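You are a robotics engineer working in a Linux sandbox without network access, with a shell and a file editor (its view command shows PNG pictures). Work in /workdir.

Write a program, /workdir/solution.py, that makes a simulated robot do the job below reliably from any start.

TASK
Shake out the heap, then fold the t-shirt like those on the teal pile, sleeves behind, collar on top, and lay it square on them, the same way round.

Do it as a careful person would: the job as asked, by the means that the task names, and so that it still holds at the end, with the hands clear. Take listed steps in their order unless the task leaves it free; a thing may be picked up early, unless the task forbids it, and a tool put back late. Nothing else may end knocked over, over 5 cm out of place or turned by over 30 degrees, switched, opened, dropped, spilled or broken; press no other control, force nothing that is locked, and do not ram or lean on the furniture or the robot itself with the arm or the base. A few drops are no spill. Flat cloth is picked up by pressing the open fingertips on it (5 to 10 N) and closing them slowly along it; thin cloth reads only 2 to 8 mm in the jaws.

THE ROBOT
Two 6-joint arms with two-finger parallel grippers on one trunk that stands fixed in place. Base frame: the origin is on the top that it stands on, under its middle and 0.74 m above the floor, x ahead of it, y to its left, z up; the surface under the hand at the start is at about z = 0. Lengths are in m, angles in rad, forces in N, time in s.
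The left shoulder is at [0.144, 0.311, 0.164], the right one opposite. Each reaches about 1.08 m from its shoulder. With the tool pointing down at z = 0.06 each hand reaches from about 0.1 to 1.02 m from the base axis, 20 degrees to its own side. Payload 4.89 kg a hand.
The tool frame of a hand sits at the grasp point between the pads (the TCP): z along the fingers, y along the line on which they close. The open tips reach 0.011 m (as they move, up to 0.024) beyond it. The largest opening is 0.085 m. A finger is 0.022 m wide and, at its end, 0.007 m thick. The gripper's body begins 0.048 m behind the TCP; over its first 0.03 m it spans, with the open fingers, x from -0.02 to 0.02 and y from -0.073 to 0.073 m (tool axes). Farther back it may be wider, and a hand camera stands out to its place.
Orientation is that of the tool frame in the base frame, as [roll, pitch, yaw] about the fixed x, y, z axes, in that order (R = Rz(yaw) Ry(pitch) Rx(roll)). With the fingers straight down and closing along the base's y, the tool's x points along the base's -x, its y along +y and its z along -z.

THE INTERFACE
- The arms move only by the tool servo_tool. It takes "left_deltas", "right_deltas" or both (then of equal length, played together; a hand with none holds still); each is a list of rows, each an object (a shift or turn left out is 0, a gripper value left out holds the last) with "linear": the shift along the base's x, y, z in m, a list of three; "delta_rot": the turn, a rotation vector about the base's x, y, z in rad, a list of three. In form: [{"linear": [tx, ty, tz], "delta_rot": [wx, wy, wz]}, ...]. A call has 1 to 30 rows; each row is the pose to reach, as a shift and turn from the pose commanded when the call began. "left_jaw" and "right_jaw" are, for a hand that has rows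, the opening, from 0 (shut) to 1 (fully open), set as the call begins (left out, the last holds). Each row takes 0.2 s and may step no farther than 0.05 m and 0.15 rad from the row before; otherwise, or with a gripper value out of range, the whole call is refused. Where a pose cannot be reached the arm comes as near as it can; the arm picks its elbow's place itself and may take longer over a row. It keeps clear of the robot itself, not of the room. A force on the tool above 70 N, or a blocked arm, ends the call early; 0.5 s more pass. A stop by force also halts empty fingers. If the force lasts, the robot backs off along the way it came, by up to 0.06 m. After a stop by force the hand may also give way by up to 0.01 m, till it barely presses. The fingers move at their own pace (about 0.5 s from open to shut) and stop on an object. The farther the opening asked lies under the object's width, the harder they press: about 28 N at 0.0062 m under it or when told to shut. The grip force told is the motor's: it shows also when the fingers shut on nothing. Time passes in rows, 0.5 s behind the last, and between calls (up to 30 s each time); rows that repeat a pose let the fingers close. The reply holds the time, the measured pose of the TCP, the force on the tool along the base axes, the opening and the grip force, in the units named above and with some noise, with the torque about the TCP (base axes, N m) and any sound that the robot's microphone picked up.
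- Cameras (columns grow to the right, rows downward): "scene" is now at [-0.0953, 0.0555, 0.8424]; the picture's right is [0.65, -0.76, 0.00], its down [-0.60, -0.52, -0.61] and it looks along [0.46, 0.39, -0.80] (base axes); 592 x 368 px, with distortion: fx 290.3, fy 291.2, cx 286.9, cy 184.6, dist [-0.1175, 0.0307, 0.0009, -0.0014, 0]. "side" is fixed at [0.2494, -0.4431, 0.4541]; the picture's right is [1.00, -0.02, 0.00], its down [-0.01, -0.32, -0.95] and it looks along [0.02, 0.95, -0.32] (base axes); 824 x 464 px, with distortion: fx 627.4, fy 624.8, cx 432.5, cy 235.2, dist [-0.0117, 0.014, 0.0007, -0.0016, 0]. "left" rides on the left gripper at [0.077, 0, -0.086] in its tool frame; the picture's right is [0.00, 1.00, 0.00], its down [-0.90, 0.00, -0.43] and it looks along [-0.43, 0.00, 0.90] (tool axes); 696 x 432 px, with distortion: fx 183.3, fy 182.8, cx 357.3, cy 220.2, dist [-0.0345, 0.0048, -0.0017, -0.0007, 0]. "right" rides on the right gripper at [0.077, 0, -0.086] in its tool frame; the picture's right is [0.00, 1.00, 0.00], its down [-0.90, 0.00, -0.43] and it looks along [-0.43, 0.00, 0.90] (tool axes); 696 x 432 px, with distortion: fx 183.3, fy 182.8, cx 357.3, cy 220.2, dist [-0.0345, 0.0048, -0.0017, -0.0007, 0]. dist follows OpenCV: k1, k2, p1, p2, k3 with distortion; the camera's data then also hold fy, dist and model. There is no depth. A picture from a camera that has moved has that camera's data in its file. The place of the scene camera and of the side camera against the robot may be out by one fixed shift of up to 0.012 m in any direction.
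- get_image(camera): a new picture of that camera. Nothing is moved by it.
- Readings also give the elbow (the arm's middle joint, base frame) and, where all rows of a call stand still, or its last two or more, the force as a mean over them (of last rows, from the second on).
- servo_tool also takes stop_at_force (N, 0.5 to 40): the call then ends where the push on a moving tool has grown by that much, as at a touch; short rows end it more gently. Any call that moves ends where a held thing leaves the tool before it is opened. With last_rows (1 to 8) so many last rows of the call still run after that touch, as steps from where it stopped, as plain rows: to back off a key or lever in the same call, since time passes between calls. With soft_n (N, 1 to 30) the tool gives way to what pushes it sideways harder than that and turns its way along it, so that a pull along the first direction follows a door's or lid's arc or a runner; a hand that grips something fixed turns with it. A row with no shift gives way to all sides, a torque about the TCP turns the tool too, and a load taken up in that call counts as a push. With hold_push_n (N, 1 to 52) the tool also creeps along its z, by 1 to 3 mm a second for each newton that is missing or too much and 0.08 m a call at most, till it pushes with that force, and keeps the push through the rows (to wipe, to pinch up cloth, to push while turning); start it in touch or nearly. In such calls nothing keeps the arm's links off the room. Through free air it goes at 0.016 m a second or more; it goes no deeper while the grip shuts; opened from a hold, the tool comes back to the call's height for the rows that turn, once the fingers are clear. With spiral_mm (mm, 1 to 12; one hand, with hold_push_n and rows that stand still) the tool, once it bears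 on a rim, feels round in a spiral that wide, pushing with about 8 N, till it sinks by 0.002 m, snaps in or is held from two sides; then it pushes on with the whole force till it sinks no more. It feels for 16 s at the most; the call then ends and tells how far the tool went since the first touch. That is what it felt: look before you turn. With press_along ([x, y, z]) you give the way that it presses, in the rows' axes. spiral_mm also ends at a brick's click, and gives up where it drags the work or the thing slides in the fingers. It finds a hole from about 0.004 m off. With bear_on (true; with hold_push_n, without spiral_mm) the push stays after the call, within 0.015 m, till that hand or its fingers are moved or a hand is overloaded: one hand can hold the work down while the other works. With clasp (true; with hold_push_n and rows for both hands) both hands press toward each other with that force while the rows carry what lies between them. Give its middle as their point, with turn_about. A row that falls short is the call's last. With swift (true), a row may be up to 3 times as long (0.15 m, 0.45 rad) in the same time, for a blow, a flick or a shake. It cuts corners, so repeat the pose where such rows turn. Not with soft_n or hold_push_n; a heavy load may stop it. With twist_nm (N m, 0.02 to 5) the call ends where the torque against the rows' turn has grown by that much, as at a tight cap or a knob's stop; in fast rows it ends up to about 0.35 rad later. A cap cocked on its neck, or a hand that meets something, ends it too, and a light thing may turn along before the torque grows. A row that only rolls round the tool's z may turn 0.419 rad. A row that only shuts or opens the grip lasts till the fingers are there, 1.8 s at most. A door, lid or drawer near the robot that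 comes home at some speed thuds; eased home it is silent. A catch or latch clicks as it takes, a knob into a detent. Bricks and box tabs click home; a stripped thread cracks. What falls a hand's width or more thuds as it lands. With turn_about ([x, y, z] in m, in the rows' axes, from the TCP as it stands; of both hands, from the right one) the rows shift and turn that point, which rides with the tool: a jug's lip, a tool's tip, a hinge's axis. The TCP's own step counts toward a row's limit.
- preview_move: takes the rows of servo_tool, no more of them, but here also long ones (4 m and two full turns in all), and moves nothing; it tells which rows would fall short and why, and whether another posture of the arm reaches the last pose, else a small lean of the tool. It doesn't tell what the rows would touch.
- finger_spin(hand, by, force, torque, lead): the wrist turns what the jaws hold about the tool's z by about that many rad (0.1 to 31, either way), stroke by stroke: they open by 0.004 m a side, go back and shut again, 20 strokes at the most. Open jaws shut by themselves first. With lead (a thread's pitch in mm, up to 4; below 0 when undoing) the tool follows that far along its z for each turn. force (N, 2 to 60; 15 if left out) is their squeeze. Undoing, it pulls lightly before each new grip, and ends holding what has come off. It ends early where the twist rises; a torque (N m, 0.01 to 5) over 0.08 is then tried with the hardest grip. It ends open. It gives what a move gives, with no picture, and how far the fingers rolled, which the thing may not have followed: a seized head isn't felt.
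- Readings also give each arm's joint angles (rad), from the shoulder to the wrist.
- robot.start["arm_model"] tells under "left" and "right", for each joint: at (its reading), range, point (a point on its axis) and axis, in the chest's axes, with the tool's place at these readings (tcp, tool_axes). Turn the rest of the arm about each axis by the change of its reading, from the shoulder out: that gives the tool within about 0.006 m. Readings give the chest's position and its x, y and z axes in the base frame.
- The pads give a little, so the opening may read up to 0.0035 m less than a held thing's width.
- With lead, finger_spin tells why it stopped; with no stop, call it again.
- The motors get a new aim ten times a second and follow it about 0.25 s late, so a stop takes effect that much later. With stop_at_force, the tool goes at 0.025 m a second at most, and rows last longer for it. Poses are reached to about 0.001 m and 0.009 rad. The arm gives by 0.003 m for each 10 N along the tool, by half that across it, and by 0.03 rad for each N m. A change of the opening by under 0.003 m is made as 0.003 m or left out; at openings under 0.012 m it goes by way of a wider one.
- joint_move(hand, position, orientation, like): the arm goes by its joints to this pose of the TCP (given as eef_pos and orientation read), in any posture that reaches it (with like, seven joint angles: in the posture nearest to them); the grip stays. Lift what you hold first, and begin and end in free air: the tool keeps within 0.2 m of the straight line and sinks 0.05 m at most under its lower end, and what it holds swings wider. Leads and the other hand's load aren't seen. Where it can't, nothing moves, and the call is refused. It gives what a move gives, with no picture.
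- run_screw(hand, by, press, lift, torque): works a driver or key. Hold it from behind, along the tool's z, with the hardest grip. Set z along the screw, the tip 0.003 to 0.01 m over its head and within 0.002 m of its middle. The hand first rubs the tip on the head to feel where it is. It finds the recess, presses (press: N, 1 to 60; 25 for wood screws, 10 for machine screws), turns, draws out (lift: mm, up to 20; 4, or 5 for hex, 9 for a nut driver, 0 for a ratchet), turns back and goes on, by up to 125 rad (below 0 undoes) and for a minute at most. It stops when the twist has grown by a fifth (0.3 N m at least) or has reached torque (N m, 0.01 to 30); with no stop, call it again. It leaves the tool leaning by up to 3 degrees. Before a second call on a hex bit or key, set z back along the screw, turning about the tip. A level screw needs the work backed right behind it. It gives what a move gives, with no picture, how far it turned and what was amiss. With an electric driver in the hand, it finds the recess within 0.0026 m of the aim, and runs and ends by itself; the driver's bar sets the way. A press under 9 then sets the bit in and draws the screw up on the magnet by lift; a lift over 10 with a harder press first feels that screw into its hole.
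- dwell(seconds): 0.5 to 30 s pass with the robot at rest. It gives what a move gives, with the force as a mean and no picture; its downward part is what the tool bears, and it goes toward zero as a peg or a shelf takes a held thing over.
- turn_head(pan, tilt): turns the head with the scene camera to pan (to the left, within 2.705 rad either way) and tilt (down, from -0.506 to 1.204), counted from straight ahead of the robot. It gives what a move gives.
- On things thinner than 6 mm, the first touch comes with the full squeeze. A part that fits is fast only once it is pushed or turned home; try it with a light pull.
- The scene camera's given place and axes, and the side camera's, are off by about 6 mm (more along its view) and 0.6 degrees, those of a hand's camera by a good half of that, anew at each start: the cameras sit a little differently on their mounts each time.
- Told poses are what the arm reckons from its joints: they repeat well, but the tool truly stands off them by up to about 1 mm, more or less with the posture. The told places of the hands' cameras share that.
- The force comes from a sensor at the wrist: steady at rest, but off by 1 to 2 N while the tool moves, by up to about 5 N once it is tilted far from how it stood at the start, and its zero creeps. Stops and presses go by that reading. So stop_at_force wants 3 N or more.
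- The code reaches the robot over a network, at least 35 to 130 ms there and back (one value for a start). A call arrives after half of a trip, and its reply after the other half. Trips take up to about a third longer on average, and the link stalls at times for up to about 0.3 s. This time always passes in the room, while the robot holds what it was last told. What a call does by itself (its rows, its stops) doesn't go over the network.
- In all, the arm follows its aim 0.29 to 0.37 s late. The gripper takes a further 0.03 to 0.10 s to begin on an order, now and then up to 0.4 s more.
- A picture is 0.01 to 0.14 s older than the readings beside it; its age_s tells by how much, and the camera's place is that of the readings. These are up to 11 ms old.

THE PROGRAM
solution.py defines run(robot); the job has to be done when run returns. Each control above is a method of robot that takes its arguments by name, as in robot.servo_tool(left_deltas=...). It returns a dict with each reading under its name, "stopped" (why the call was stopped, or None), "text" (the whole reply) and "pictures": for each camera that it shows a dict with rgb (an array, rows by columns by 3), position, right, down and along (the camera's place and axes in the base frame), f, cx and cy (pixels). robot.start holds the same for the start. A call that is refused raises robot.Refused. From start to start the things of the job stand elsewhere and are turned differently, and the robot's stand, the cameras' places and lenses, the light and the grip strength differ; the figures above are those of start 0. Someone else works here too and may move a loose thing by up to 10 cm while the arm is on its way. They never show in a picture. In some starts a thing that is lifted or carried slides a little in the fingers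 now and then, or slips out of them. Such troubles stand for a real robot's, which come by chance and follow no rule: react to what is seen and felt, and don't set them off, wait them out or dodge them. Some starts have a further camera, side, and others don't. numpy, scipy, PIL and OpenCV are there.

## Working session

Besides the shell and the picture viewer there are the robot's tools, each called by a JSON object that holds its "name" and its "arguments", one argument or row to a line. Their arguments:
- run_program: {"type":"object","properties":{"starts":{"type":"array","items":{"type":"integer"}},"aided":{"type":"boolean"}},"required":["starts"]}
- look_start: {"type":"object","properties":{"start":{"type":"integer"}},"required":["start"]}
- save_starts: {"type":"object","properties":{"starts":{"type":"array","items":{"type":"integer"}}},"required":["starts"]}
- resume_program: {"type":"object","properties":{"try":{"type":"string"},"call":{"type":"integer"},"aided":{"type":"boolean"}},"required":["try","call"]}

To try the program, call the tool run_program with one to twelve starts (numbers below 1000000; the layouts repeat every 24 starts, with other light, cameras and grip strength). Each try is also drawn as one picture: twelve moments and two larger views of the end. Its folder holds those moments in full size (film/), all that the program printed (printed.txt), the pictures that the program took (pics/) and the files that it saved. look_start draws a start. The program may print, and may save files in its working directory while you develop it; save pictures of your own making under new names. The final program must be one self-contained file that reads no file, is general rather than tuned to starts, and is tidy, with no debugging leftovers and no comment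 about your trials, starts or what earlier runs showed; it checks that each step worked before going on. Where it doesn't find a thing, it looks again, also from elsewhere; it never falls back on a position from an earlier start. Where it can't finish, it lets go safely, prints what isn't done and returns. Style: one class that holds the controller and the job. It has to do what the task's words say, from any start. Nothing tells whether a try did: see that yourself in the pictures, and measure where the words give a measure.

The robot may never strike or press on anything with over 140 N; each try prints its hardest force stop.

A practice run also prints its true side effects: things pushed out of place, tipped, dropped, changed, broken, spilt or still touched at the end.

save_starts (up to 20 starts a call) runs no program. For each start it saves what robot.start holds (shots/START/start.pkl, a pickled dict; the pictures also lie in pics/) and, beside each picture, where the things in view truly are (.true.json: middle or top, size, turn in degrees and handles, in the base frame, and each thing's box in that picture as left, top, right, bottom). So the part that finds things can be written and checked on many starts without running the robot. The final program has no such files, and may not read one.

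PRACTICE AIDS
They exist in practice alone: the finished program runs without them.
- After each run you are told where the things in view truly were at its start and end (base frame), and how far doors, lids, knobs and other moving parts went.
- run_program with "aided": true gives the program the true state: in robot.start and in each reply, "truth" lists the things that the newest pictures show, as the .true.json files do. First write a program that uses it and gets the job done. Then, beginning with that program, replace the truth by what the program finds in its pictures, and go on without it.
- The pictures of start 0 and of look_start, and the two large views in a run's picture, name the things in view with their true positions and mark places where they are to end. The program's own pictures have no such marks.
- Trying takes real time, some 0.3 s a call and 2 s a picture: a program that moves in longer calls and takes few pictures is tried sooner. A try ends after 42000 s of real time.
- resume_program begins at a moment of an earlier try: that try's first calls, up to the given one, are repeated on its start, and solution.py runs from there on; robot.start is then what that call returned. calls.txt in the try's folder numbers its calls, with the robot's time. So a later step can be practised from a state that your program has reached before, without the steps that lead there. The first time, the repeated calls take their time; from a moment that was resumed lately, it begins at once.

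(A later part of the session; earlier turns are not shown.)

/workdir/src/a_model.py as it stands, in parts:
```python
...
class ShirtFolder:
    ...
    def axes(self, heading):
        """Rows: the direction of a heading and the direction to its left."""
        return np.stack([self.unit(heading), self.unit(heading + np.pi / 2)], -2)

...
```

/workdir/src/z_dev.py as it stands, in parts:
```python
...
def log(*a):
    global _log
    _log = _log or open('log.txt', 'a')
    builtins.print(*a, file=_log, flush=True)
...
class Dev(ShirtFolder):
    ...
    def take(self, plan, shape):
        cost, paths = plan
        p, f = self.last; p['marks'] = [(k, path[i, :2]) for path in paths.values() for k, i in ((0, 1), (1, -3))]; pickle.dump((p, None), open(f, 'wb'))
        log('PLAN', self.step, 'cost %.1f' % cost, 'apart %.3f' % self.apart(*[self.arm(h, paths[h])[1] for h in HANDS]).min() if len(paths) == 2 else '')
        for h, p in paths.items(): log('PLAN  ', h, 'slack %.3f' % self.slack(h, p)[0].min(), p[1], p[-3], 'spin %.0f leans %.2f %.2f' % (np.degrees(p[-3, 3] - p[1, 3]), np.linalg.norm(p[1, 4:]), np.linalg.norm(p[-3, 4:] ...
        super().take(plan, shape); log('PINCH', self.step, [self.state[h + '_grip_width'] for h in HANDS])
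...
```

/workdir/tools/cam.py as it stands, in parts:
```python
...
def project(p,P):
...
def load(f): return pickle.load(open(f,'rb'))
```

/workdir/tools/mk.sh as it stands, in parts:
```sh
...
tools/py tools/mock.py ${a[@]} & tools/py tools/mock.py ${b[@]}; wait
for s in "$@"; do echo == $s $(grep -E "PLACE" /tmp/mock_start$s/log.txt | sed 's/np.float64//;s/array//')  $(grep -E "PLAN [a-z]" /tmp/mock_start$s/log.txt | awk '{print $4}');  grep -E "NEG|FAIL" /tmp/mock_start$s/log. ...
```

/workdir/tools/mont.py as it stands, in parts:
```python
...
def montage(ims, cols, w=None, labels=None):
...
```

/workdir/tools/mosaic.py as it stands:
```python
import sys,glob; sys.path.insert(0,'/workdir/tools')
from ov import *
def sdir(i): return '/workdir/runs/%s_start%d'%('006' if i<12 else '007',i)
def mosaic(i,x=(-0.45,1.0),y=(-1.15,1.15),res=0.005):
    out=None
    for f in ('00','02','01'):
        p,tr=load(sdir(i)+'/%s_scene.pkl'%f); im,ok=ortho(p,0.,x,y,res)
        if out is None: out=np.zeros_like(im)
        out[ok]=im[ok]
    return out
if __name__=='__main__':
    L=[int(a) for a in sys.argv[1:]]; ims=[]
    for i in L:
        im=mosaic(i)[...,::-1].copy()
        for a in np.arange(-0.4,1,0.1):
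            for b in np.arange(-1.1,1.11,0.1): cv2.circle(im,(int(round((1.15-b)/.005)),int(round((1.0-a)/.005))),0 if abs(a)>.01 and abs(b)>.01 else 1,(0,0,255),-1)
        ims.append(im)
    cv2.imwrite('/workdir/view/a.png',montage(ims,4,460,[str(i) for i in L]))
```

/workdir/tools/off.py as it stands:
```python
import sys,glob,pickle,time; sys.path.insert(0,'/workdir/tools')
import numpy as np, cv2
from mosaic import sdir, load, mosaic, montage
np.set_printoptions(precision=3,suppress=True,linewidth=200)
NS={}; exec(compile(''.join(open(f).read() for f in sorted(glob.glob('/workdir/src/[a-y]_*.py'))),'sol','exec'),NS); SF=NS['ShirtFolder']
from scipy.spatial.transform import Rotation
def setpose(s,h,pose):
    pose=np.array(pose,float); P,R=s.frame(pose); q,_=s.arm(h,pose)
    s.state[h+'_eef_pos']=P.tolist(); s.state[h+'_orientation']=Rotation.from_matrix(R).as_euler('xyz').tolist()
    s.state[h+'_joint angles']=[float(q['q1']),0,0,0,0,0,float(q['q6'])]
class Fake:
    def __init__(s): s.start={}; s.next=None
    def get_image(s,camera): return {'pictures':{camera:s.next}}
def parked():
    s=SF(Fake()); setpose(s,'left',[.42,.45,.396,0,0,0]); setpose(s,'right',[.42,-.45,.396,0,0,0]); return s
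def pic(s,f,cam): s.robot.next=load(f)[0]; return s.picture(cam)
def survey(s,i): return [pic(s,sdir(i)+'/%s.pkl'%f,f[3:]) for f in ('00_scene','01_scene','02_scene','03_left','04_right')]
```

View /workdir/view/a.png

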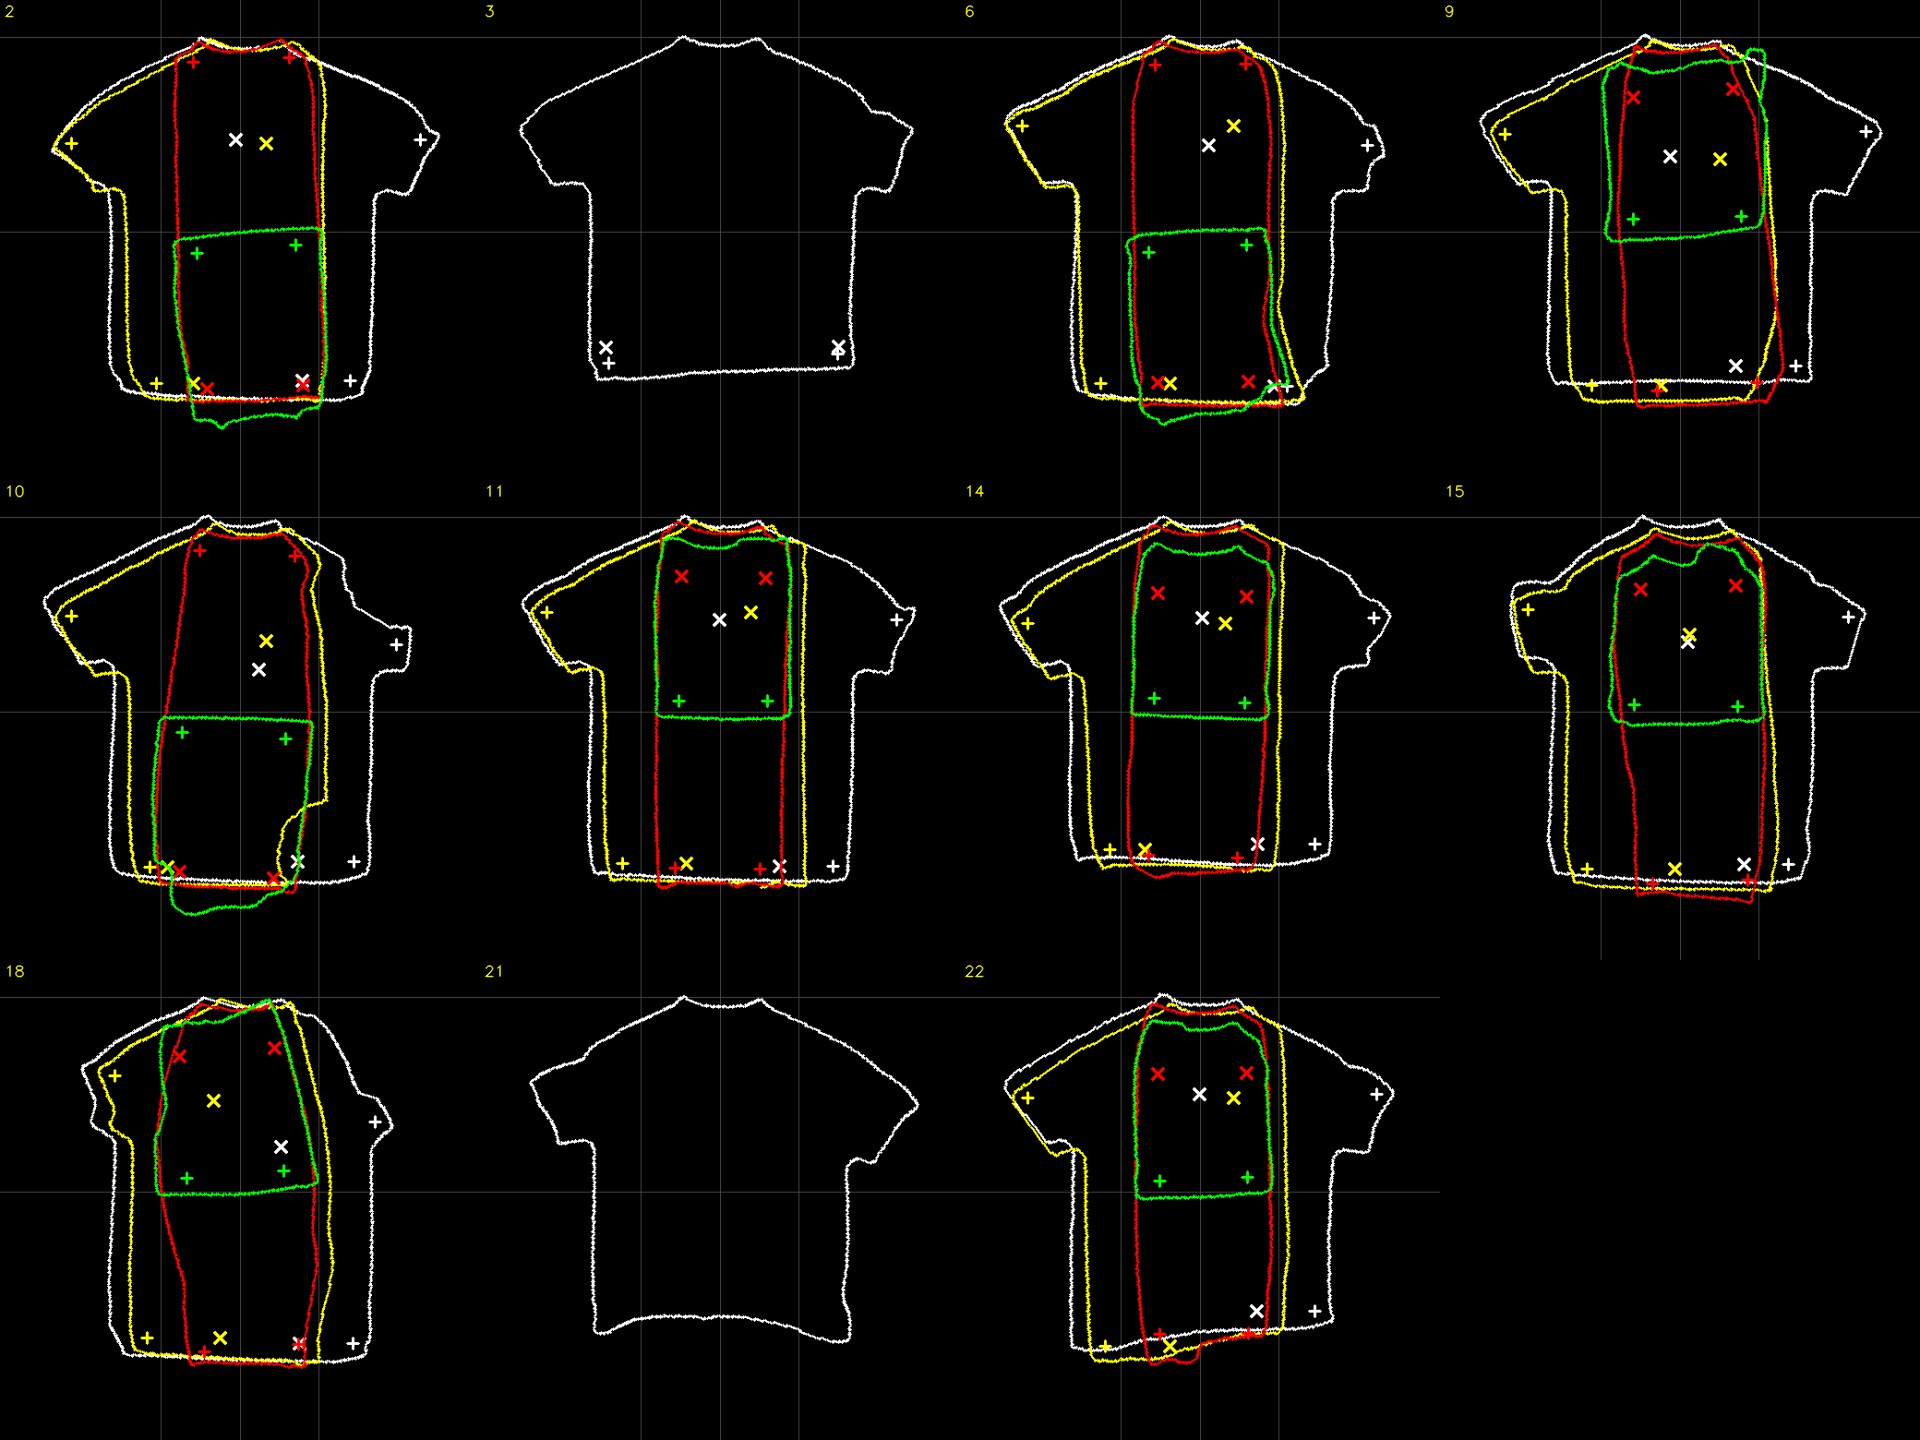

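```bash
cd /workdir && cat > tools/zoom.py <<'E'
"""zoom.py run starts name... : crops of raw pictures round the pile, with the pile's axis and a vertical over it"""
from off import *
import os
s=parked(); ims=[];lab=[]
for n in sys.argv[2].split(','):
    d='/workdir/runs/%s_start%s'%(sys.argv[1],n)
    for name in sys.argv[3:]:
        fs=sorted(glob.glob(d+'/[0-9][0-9]_'+name+'*.pkl'))
        if not fs: ims.append(np.zeros((400,400,3),'u1')); lab.append(n); continue
        p=load(fs[-1])[0]; P=p['pile']
        for k in ('position','right','down','along'): p[k]=np.array(p[k])
        c=np.r_[P['centre'],float(os.environ.get('Z',0.15))]; z=c-p['position']; D=np.linalg.norm(z); z/=D; x=np.cross(z,[0,0,1]); x/=np.linalg.norm(x); y=np.cross(z,x)
        R=float(os.environ.get('R',0.22)); W=int(os.environ.get('W',450)); A=float(os.environ.get('A',1)); t=np.linspace(-R,R,W); ty=np.linspace(-R*A,R*A,int(W*A))
        u,v,_=s.project(p,c+t[None,:,None]*x+ty[:,None,None]*y); im=cv2.remap(p['rgb'],u.astype('f4'),v.astype('f4'),cv2.INTER_CUBIC)
        ims.append(np.clip(im[...,::-1]*1.4,0,255).astype('u1')); lab.append(n+' '+name)
cv2.imwrite('/workdir/view/a.png',montage(ims,int(os.environ.get('C',len(sys.argv)-3)),W,lab))
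E
tools/py tools/zoom.py 025 11,14,22 stack_hangsi stack_hangsc stack_downsi stack_downsc; for n in 11 14 22; do grep -A12 "PLAN stack" runs/025_start$n/log.txt | cut -c1-230 | grep -v "servo_tool 1 "; done
```

```text
PLAN stack cost 4.0 apart 0.012
PLAN   left slack 0.021 [ 0.475 -0.002  0.003 -2.715  0.29  -0.033] [ 0.051 -0.131  0.069 -1.505  0.631  0.491] spin 69 leans 0.29 0.80
PLAN   right slack 0.015 [ 0.378 -0.046  0.003  0.426 -0.166 -0.24 ] [ 0.058 -0.237  0.069  1.637 -0.147  0.307] spin 69 leans 0.29 0.34
    servo_tool 6 t 190.8 real 2 L [ 0.475 -0.003  0.089 -2.714  0.294 -0.027] [-0.6, 0.4, -0.5] 0.06 R [ 0.378 -0.047  0.088  0.422 -0.169 -0.237] [-0.7, -0.9, -0.2] 0.06 
    servo_tool 3 t 192.9 real 42 L [ 0.475 -0.002  0.003 -2.713  0.293 -0.037] [-0.5, 0.6, 1.7] 0.0604 R [ 0.378 -0.046  0.004  0.431 -0.167 -0.24 ] [0.1, -0.9, 1.0] 0.06 
PINCH stack [0.0099, 0.008]
    servo_tool 27 t 205.3 real 304 L [ 0.264 -0.117  0.301 -1.513  0.449  0.301] [0.2, -0.1, -0.6] 0.0084 R [ 0.272 -0.224  0.3    1.632  0.007 -0.126] [-0.3, -0.1, -1.2] 0.0068 
    dwell 0 t 206.4 real 42 L [ 0.264 -0.117  0.301 -1.513  0.449  0.301] [0.3, -0.3, -0.7] 0.0084 R [ 0.272 -0.224  0.3    1.632  0.008 -0.124] [-0.4, -0.2, -0.9] 0.0068 
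    servo_tool 13 t 210.0 real 158 L [ 0.051 -0.131  0.069 -1.501  0.625  0.494] [0.8, -1.9, 0.2] 0.0084 R [ 0.057 -0.237  0.069  1.637 -0.151  0.305] [-0.7, 1.3, 1.8] 0.0068 
PLAN stack cost 3.9 apart 0.018
PLAN   left slack 0.017 [ 0.46  -0.018  0.003 -2.704  0.29  -0.03 ] [-0.036 -0.137  0.071 -1.645  0.57  -0.011] spin 61 leans 0.29 0.57
PLAN   right slack 0.011 [ 0.362 -0.064  0.003  0.438 -0.163 -0.242] [-0.044 -0.245  0.071  1.497 -0.27  -0.011] spin 61 leans 0.29 0.27
    servo_tool 6 t 194.4 real 2 L [ 0.46  -0.018  0.088 -2.702  0.293 -0.031] [-0.6, 0.5, 0.2] 0.0592 R [ 0.363 -0.064  0.089  0.438 -0.164 -0.243] [-0.1, -1.5, 1.7] 0.0601 
    servo_tool 3 t 195.6 real 21 L [ 0.46  -0.018  0.005 -2.702  0.291 -0.032] [-0.3, 0.0, 2.0] 0.0596 R [ 0.362 -0.063  0.004  0.438 -0.164 -0.243] [-0.2, -1.4, 2.7] 0.0601 
PINCH stack [0.008, 0.008]
    servo_tool 24 t 211.2 real 284 L [ 0.177 -0.152  0.303 -1.65   0.629  0.468] [-0.1, -1.4, 0.2] 0.0071 R [ 0.17  -0.261  0.303  1.493 -0.053 -0.001] [-0.2, 1.3, 0.5] 0.0071 
    dwell 0 t 212.3 real 46 L [ 0.177 -0.152  0.303 -1.65   0.629  0.468] [0.1, -1.5, 0.1] 0.0071 R [ 0.17  -0.261  0.303  1.493 -0.053 -0.001] [0.0, 1.1, 0.5] 0.0071 
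    servo_tool 14 t 215.9 real 183 L [-0.035 -0.137  0.072 -1.647  0.573 -0.009] [0.9, -0.8, 1.2] 0.0071 R [-0.045 -0.245  0.07   1.499 -0.321 -0.015] [-0.9, -0.6, 0.6] 0.0071 
PLAN stack cost 3.6 apart 0.013
PLAN   left slack 0.020 [ 0.324 -0.101  0.008 -2.177  0.233  0.599] [ 0.472  0.228  0.071 -1.854  0.153  0.339] spin 18 leans 0.64 0.37
PLAN   right slack 0.021 [ 0.263 -0.188  0.002  0.965 -0.052  0.188] [ 0.442  0.126  0.071  1.287 -0.285 -0.099] spin 18 leans 0.20 0.30
    servo_tool 6 t 186.0 real 2 L [ 0.323 -0.101  0.093 -2.178  0.232  0.594] [0.0, -0.3, -0.4] 0.06 R [ 0.263 -0.189  0.087  0.969 -0.052  0.185] [0.5, -0.6, -0.3] 0.06 
    servo_tool 3 t 187.3 real 22 L [ 0.324 -0.1    0.008 -2.178  0.231  0.595] [0.2, -0.4, 0.5] 0.06 R [ 0.264 -0.188  0.003  0.959 -0.049  0.191] [0.1, -0.4, 2.0] 0.0604 
PINCH stack [0.0088, 0.0088]
    servo_tool 22 t 202.1 real 227 L [ 0.264  0.287  0.303 -1.848  0.342  0.528] [-0.4, -0.8, 0.0] 0.008 R [ 0.234  0.185  0.303  1.282 -0.133  0.045] [0.7, 1.2, -0.1] 0.0077 
    dwell 0 t 203.2 real 53 L [ 0.264  0.287  0.303 -1.851  0.345  0.522] [-0.5, -1.0, -0.1] 0.008 R [ 0.234  0.185  0.303  1.281 -0.133  0.042] [0.7, 0.8, -0.1] 0.0077 
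    servo_tool 11 t 206.2 real 138 L [ 0.471  0.228  0.071 -1.855  0.154  0.34 ] [-0.8, -1.6, 0.7] 0.008 R [ 0.443  0.126  0.071  1.293 -0.287 -0.1  ] [-0.7, 3.9, 1.3] 0.0077 
```

View /workdir/view/a.png

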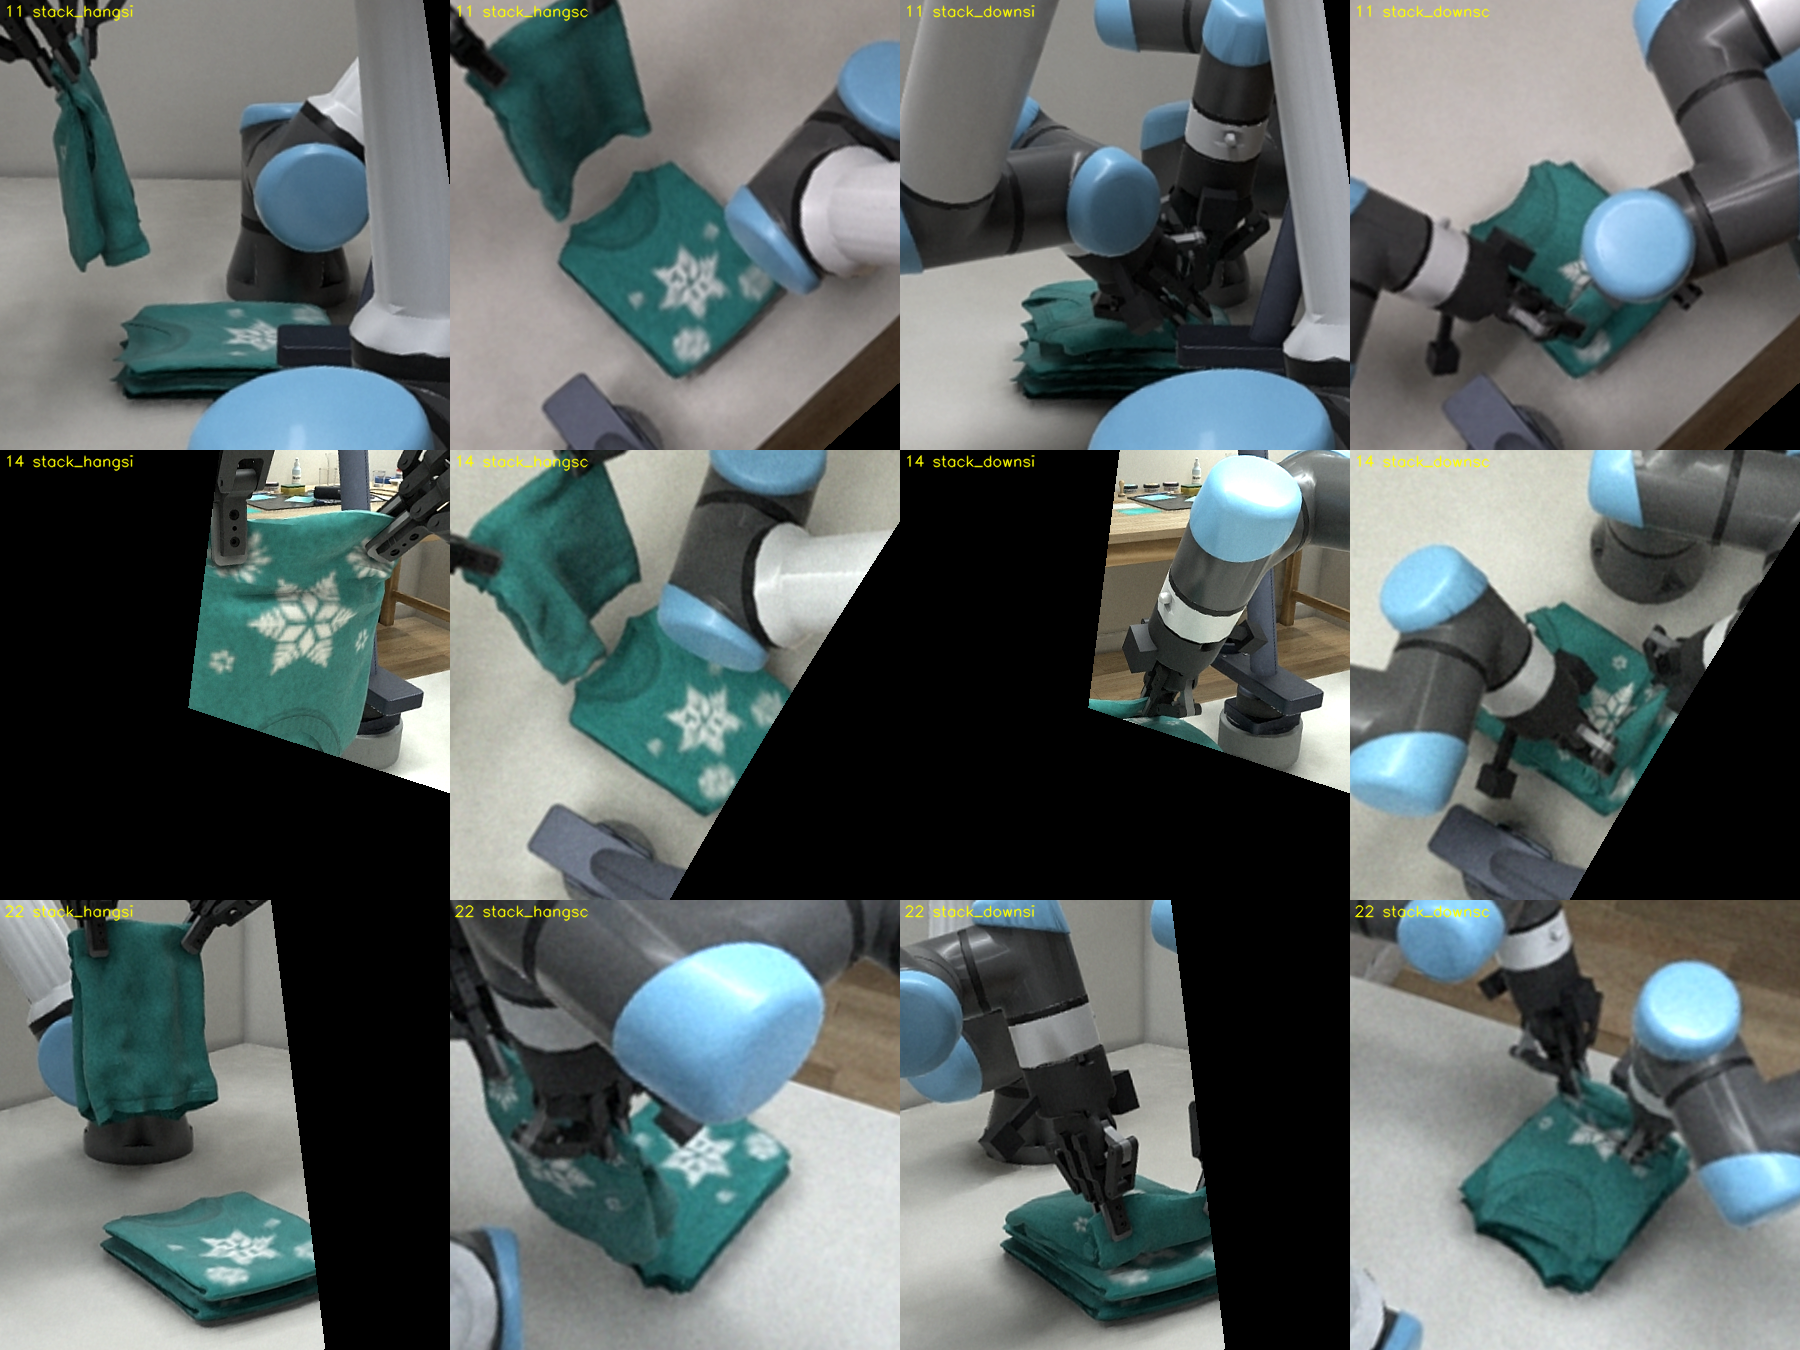

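```bash
cd /workdir && cat > tools/hang.py <<'E'
"""hang.py run starts: the hanging packet redrawn in the plane of the grips; picture left = left of the pile's heading"""
from off import *
import os,re
s=parked(); ims=[];lab=[]
for n in sys.argv[2].split(','):
    d='/workdir/runs/%s_start%s'%(sys.argv[1],n)
    l=[x for x in open(d+'/log.txt') if 'dwell' in x][0]; a=[np.array(x.split(),float) for x in re.findall(r'[LR] \[([^\]]+)\]',l)]
    for name in ('stack_hangsi','stack_hangsc'):
        fs=sorted(glob.glob(d+'/[0-9][0-9]_'+name+'*.pkl'))
        if not fs: ims.append(np.zeros((400,300,3),'u1')); lab.append(n); continue
        p=load(fs[-1])[0]; P=p['pile']; ax=s.axes(P['heading'])
        for k in ('position','right','down','along'): p[k]=np.array(p[k])
        c=(a[0]+a[1])[:3]/2; t=np.arange(0.15,-0.15,-0.001); ty=np.arange(0.1,-0.3,-0.001)
        u,v,_=s.project(p,c+t[None,:,None]*np.r_[ax[1],0]+ty[:,None,None]*[0,0,1]); im=np.ascontiguousarray(np.clip(cv2.remap(p['rgb'],u.astype('f4'),v.astype('f4'),cv2.INTER_CUBIC)[...,::-1]*1.4,0,255).astype('u1'))
        for q,h in zip(a,'LR'):
            x=int(150-1000*(q[:2]-c[:2])@ax[1]); cv2.line(im,(x,100),(x,400),(0,255,255)); cv2.putText(im,h+' %.2f %.2f'%tuple(ax@q[4:]),(x-60,390),0,0.45,(0,0,255))
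        ims.append(im); lab.append(n+' '+name)
cv2.imwrite('/workdir/view/a.png',montage(ims,6,300,lab))
E
tools/py tools/hang.py 025 11,14,22,9,15,18
```

```text
(no output)
```

View /workdir/view/a.png

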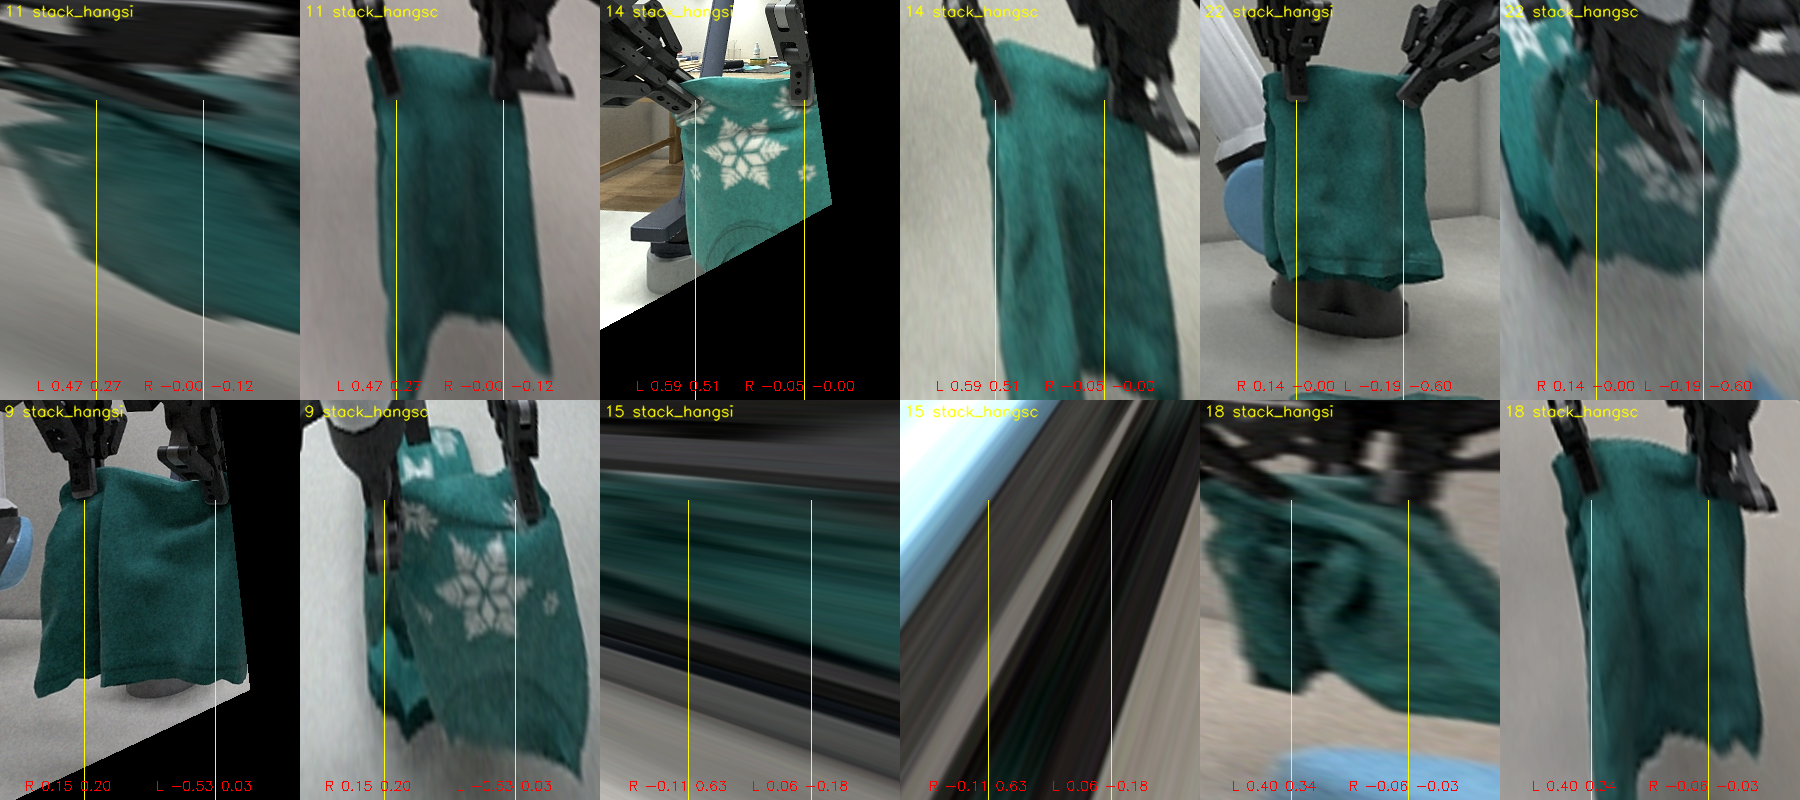

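```bash
cd /workdir && grep -H -E "^HEM|^AMISS" runs/02[45]_*/log.txt | sed 's/runs.//;s/.log.txt//;s/np.float64//g' | cut -c1-110; R=0.34 SKIP=1 tools/py tools/v.py 025 8,21,3 380 5 spread_out_look#* shake_out_look#*
```

```text
024_start0:HEM [0.618 0.606] print 0.0002 cut 0.00 area 0.029 length 0.169
024_start0:HEM [1.978 0.981] print 0.0022 cut 0.01 area 0.096 length 0.320
024_start0:HEM [-1.302  0.98 ] print 0.0002 cut 0.03 area 0.139 length 0.438
024_start0:AMISS ((4.8e-05), (0.21285112551679242))
024_start1:HEM [0.698 0.622] print 0.0001 cut 0.00 area 0.030 length 0.171
024_start1:HEM [2.218 0.99 ] print 0.0021 cut 0.01 area 0.099 length 0.316
024_start1:HEM [-1.222  1.001] print 0.0001 cut 0.00 area 0.147 length 0.442
024_start1:AMISS ((0.0), (0.23277178801947174))
024_start11:HEM [0.738 0.623] print 0.0001 cut 0.00 area 0.030 length 0.172
024_start11:HEM [-2.182  0.989] print 0.0021 cut 0.00 area 0.100 length 0.315
024_start11:HEM [1.298 0.997] print 0.0001 cut 0.01 area 0.144 length 0.442
024_start11:AMISS ((0.0), (0.22526800682689727))
024_start12:HEM [0.498 0.622] print 0.0001 cut 0.00 area 0.030 length 0.171
024_start12:HEM [-2.382  0.992] print 0.0018 cut 0.00 area 0.096 length 0.308
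024_start12:HEM [1.178 0.995] print 0.0001 cut 0.06 area 0.144 length 0.442
024_start12:AMISS ((0.0), (0.23183928496518247))
024_start13:HEM [0.298 0.607] print 0.0001 cut 0.00 area 0.028 length 0.159
024_start13:HEM [0.098 0.981] print 0.0022 cut 0.04 area 0.095 length 0.301
024_start13:HEM [2.618 0.982] print 0.0002 cut 0.00 area 0.144 length 0.442
024_start13:AMISS ((0.0), (0.2362499097485115))
024_start16:HEM [0.978 0.63 ] print 0.0001 cut 0.00 area 0.030 length 0.172
024_start16:HEM [0.338 0.991] print 0.0025 cut 0.00 area 0.100 length 0.333
024_start16:HEM [2.618 0.987] print 0.0001 cut 0.00 area 0.143 length 0.429
024_start16:AMISS ((4.4e-05), (0.23257294999096523))
024_start17:HEM [0.298 0.614] print 0.0001 cut 0.00 area 0.029 length 0.170
024_start17:HEM [-2.182  0.988] print 0.0022 cut 0.00 area 0.099 length 0.320
024_start17:HEM [1.178 0.991] print 0.0001 cut 0.02 area 0.134 length 0.444
024_start17:AMISS ((0.000192), (0.20187020474406492))
024_start2:HEM [0.138 0.613] print 0.0001 cut 0.00 area 0.029 length 0.171
024_start2:HEM [-2.102  0.995] print 0.0022 cut 0.00 area 0.099 length 0.326
024_start2:HEM [1.138 0.999] print 0.0001 cut 0.00 area 0.137 length 0.421
024_start2:AMISS ((0.001676), (0.23378575987490363))
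024_start20:HEM [0.618 0.624] print 0.0001 cut 0.00 area 0.030 length 0.172
024_start20:HEM [2.298 0.99 ] print 0.0022 cut 0.00 area 0.102 length 0.339
024_start20:HEM [-1.182  0.997] print 0.0001 cut 0.00 area 0.147 length 0.442
024_start20:AMISS ((0.0), (0.23695514885607905))
024_start3:HEM [0.298 0.615] print 0.0001 cut 0.00 area 0.029 length 0.161
024_start3:HEM [0.098 0.978] print 0.0023 cut 0.00 area 0.095 length 0.315
024_start3:HEM [2.578 0.986] print 0.0001 cut 0.04 area 0.140 length 0.435
024_start3:AMISS ((0.0), (0.2217412953739436))
024_start4:HEM [0.978 0.618] print 0.0001 cut 0.00 area 0.030 length 0.172
024_start4:HEM [2.538 0.993] print 0.0023 cut 0.00 area 0.101 length 0.335
024_start4:HEM [-1.102  0.994] print 0.0001 cut 0.03 area 0.136 length 0.436
024_start4:AMISS ((4e-06), (0.18566987957093717))
024_start9:HEM [0.738 0.631] print 0.0001 cut 0.00 area 0.030 length 0.172
024_start9:HEM [0.418 0.959] print 0.0024 cut 0.00 area 0.095 length 0.306
024_start9:HEM [2.618 0.984] print 0.0001 cut 0.00 area 0.134 length 0.432
024_start9:AMISS ((1.6e-05), (0.21376600197637766))
025_start10:HEM [0.658 0.62 ] print 0.0001 cut 0.00 area 0.030 length 0.172
025_start10:HEM [2.178 0.987] print 0.0022 cut 0.00 area 0.098 length 0.318
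025_start10:HEM [-1.062  1.   ] print 0.0001 cut 0.12 area 0.139 length 0.443
025_start10:AMISS ((0.00032399999999999996), (0.20665288753917896))
025_start10:HEM [1.178 0.854] print 0.0037 cut 0.06 area 0.092 length 0.323
025_start10:HEM [-0.942  0.844] print 0.0002 cut 0.00 area 0.107 length 0.375
025_start11:HEM [0.738 0.62 ] print 0.0001 cut 0.00 area 0.030 length 0.170
025_start11:HEM [2.218 0.995] print 0.0023 cut 0.00 area 0.098 length 0.321
025_start11:HEM [-1.182  0.999] print 0.0001 cut 0.00 area 0.145 length 0.439
025_start11:AMISS ((0.0), (0.23471598223021395))
025_start11:HEM [1.018 0.793] print 0.0030 cut 0.00 area 0.071 length 0.270
025_start11:HEM [0.178 0.937] print 0.0001 cut 0.00 area 0.095 length 0.339
025_start14:HEM [0.618 0.62 ] print 0.0001 cut 0.00 area 0.030 length 0.170
025_start14:HEM [2.378 0.981] print 0.0023 cut 0.03 area 0.098 length 0.315
025_start14:HEM [-1.102  0.997] print 0.0001 cut 0.00 area 0.138 length 0.421
025_start14:AMISS ((0.002012), (0.22920418175648247))
025_start14:HEM [-3.022  0.733] print 0.0052 cut 0.00 area 0.055 length 0.259
025_start14:HEM [-0.822  0.937] print 0.0001 cut 0.00 area 0.086 length 0.376
025_start15:HEM [1.218 0.625] print 0.0001 cut 0.00 area 0.030 length 0.164
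025_start15:HEM [0.378 0.989] print 0.0023 cut 0.00 area 0.100 length 0.312
025_start15:HEM [-2.902  0.997] print 0.0001 cut 0.00 area 0.139 length 0.441
025_start15:AMISS ((0.0), (0.20636751254168526))
025_start15:HEM [-0.982  0.803] print 0.0046 cut 0.00 area 0.055 length 0.249
025_start15:HEM [-2.942  0.942] print 0.0001 cut 0.00 area 0.097 length 0.387
025_start18:HEM [0.618 0.621] print 0.0001 cut 0.00 area 0.030 length 0.172
025_start18:HEM [2.058 0.991] print 0.0021 cut 0.00 area 0.098 length 0.298
025_start18:HEM [-1.302  0.992] print 0.0001 cut 0.03 area 0.132 length 0.440
025_start18:AMISS ((0.00034399999999999996), (0.18343297538362155))
025_start2:HEM [0.138 0.617] print 0.0001 cut 0.00 area 0.029 length 0.169
025_start2:HEM [-2.302  0.984] print 0.0022 cut 0.00 area 0.098 length 0.310
025_start2:HEM [1.138 0.991] print 0.0001 cut 0.00 area 0.143 length 0.438
025_start2:AMISS ((0.0), (0.2272783590447208))
025_start2:HEM [-1.342  0.779] print 0.0038 cut 0.00 area 0.084 length 0.330
025_start21:HEM [0.338 0.619] print 0.0001 cut 0.00 area 0.029 length 0.163
025_start21:HEM [1.538 0.976] print 0.0005 cut 0.04 area 0.083 length 0.263
025_start21:HEM [-1.262  0.998] print 0.0048 cut 0.00 area 0.130 length 0.410
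025_start21:HEM [-1.262  0.959] print 0.0002 cut 0.00 area 0.128 length 0.414
025_start21:AMISS ((0.008124), (0.22836003965083237))
025_start22:HEM [0.938 0.625] print 0.0001 cut 0.00 area 0.030 length 0.177
025_start22:HEM [0.018 0.966] print 0.0022 cut 0.06 area 0.100 length 0.313
025_start22:HEM [2.578 0.988] print 0.0001 cut 0.00 area 0.135 length 0.425
025_start22:AMISS ((0.0038079999999999998), (0.2331837199177133))
025_start3:HEM [0.298 0.628] print 0.0001 cut 0.00 area 0.030 length 0.164
025_start3:HEM [0.018 0.973] print 0.0024 cut 0.06 area 0.100 length 0.325
025_start3:HEM [2.538 0.994] print 0.0001 cut 0.00 area 0.136 length 0.412
025_start3:AMISS ((0.0047599999999999995), (0.23251130356802574))
025_start6:HEM [0.938 0.623] print 0.0001 cut 0.00 area 0.030 length 0.172
025_start6:HEM [1.978 0.989] print 0.0021 cut 0.00 area 0.097 length 0.300
025_start6:HEM [-1.262  0.975] print 0.0002 cut 0.07 area 0.141 length 0.449
025_start6:AMISS ((0.000116), (0.2217962267618895))
025_start6:HEM [-2.942  0.824] print 0.0033 cut 0.00 area 0.091 length 0.289
025_start8:HEM [0.938 0.622] print 0.0001 cut 0.00 area 0.030 length 0.170
025_start8:HEM [2.218 0.983] print 0.0021 cut 0.00 area 0.098 length 0.315
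025_start8:HEM [-1.422  0.817] print 0.0001 cut 0.16 area 0.134 length 0.441
025_start9:HEM [0.738 0.622] print 0.0001 cut 0.00 area 0.030 length 0.173
025_start9:HEM [0.498 0.99 ] print 0.0024 cut 0.00 area 0.101 length 0.323
025_start9:HEM [2.698 0.997] print 0.0001 cut 0.02 area 0.140 length 0.422
025_start9:AMISS ((0.0018759999999999998), (0.2420700965029643))
025_start9:HEM [-0.542  0.723] print 0.0054 cut 0.06 area 0.045 length 0.215
```

View /workdir/view/a.png

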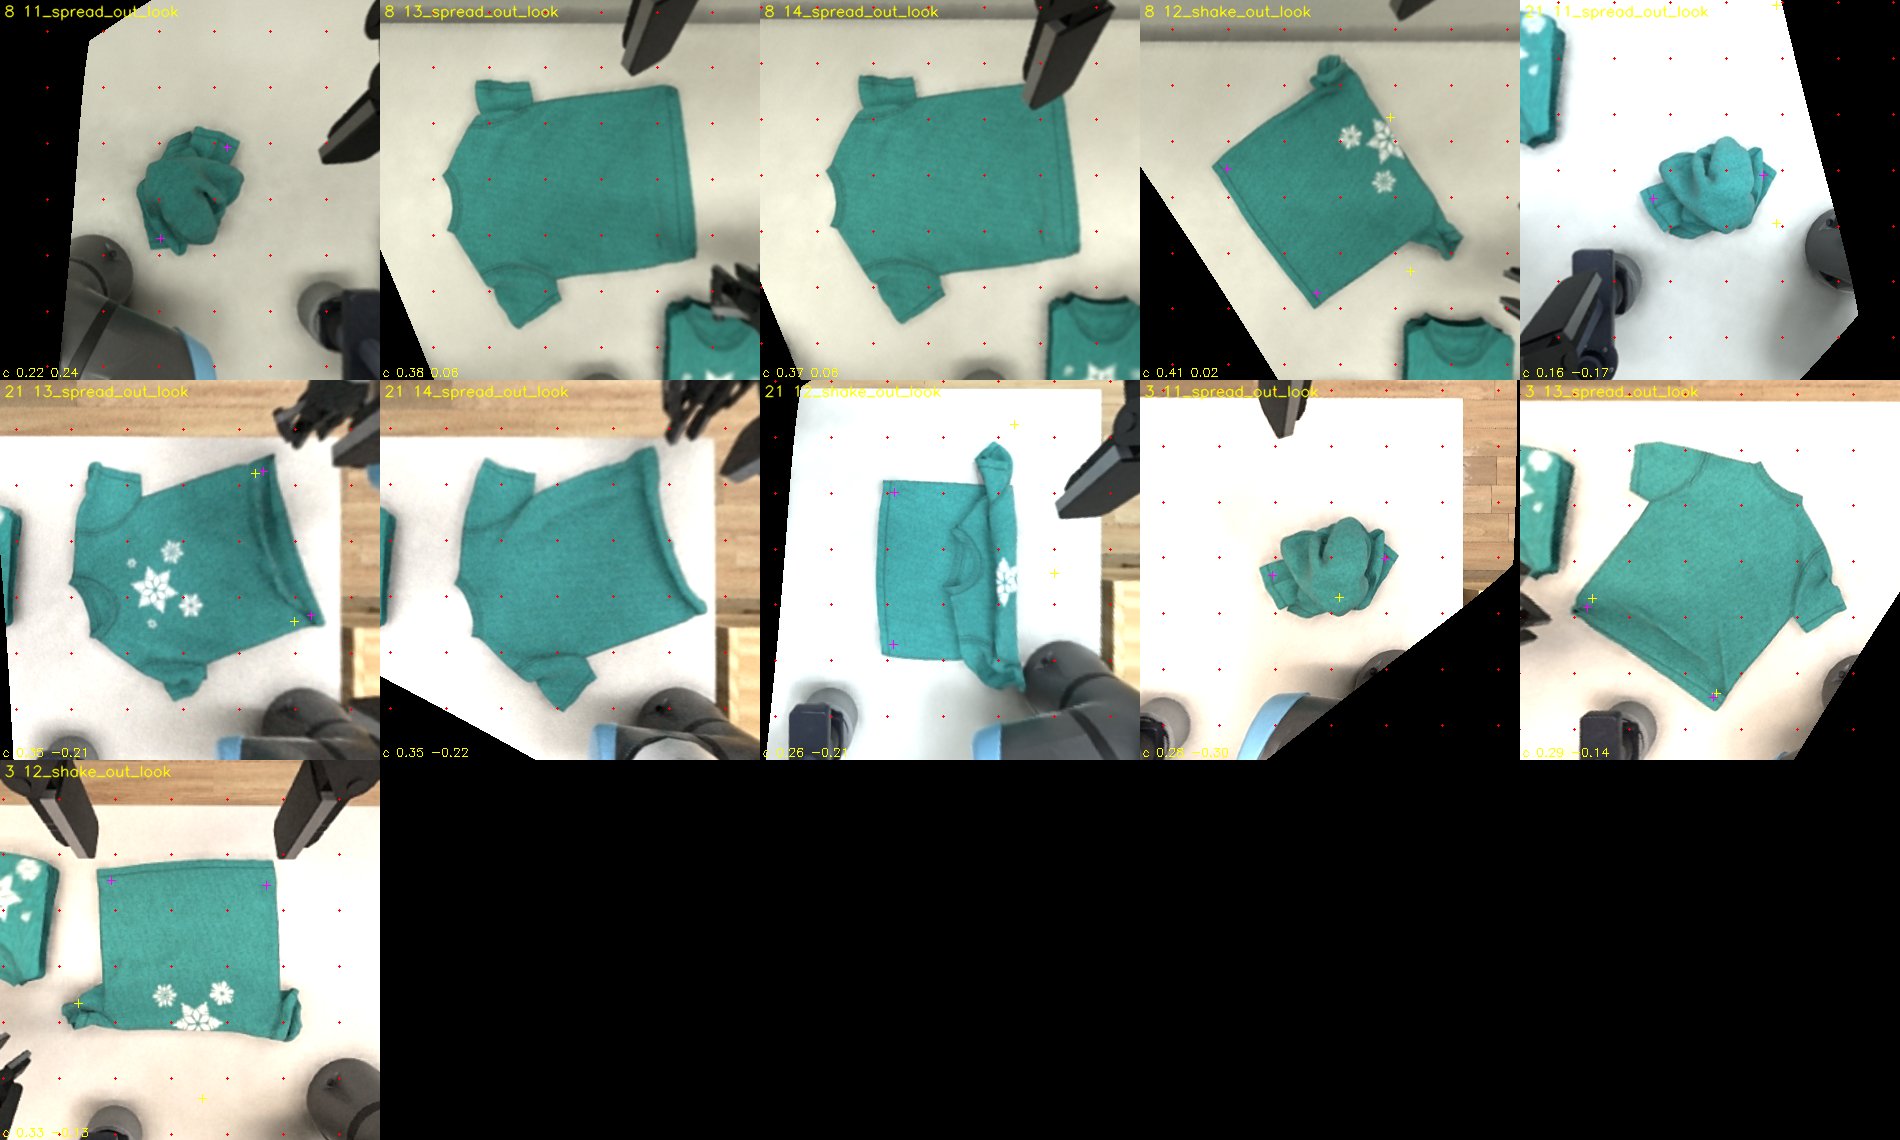

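```bash
cd /workdir && grep -H VARIANT runs/024*/log.txt | sed 's/runs.024_//;s/.log.txt//'; tools/py tools/sides.py 024; cp view/a.png view/b.png; R=0.3 tools/py tools/v.py 02[45] 0,17,4,9,10,15,18 380 5 spread_out_look#-1
```

```text
start0:VARIANT {'carry': 'flip', 'strip': 0.15, 'half': 0.045}
start1:VARIANT {'carry': 'collar', 'strip': 0.18, 'half': 0.055}
start11:VARIANT {'carry': 'flip', 'strip': 0.16, 'half': 0.055}
start12:VARIANT {'carry': 'flip', 'strip': 0.15, 'half': 0.055}
start13:VARIANT {'carry': 'collar', 'strip': 0.18, 'half': 0.055}
start16:VARIANT {'carry': 'flip', 'strip': 0.165, 'half': 0.055}
start17:VARIANT {'carry': 'fold', 'strip': 0.15, 'half': 0.045}
start2:VARIANT {'carry': 'fold', 'strip': 0.16, 'half': 0.055}
start20:VARIANT {'carry': 'collar', 'strip': 0.18, 'half': 0.055}
start3:VARIANT {'carry': 'fold', 'strip': 0.165, 'half': 0.055}
start4:VARIANT {'carry': 'fold', 'strip': 0.15, 'half': 0.055}
start9:VARIANT {'carry': 'collar', 'strip': 0.18, 'half': 0.055}
0   73/ -84   75/ -84   74/ -85   73/ -85   72/ -84   71/ -81
1   89/ -82   93/ -86   91/ -85   90/ -86   89/ -87   87/ -85
2   82/ -79   84/ -80   81/ -80   80/ -83   79/ -84   77/ -82
3   76/ -86   80/ -84   78/ -76   78/ -83   80/ -82   80/ -79
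4   78/ -74   78/ -79   77/ -82   77/ -82   76/ -78   76/ -71
9  101/ -93   97/ -91   96/ -90   99/ -87   99/ -82   98/ -81
11   88/ -73   89/ -76   86/ -77   85/ -78   80/ -79   76/ -79
12   81/ -62   87/ -62   83/ -62   81/ -63   80/ -62   79/ -62
13   92/ -80   95/ -81   93/ -80   93/ -82   90/ -87   86/ -84
16   82/ -69   85/ -70   83/ -72   81/ -75   80/ -77   77/ -78
17   84/ -69   90/ -74   89/ -74   87/ -77   82/ -76   74/ -74
20   98/ -79   99/ -80   97/ -79   92/ -79   98/ -80   99/ -78
```

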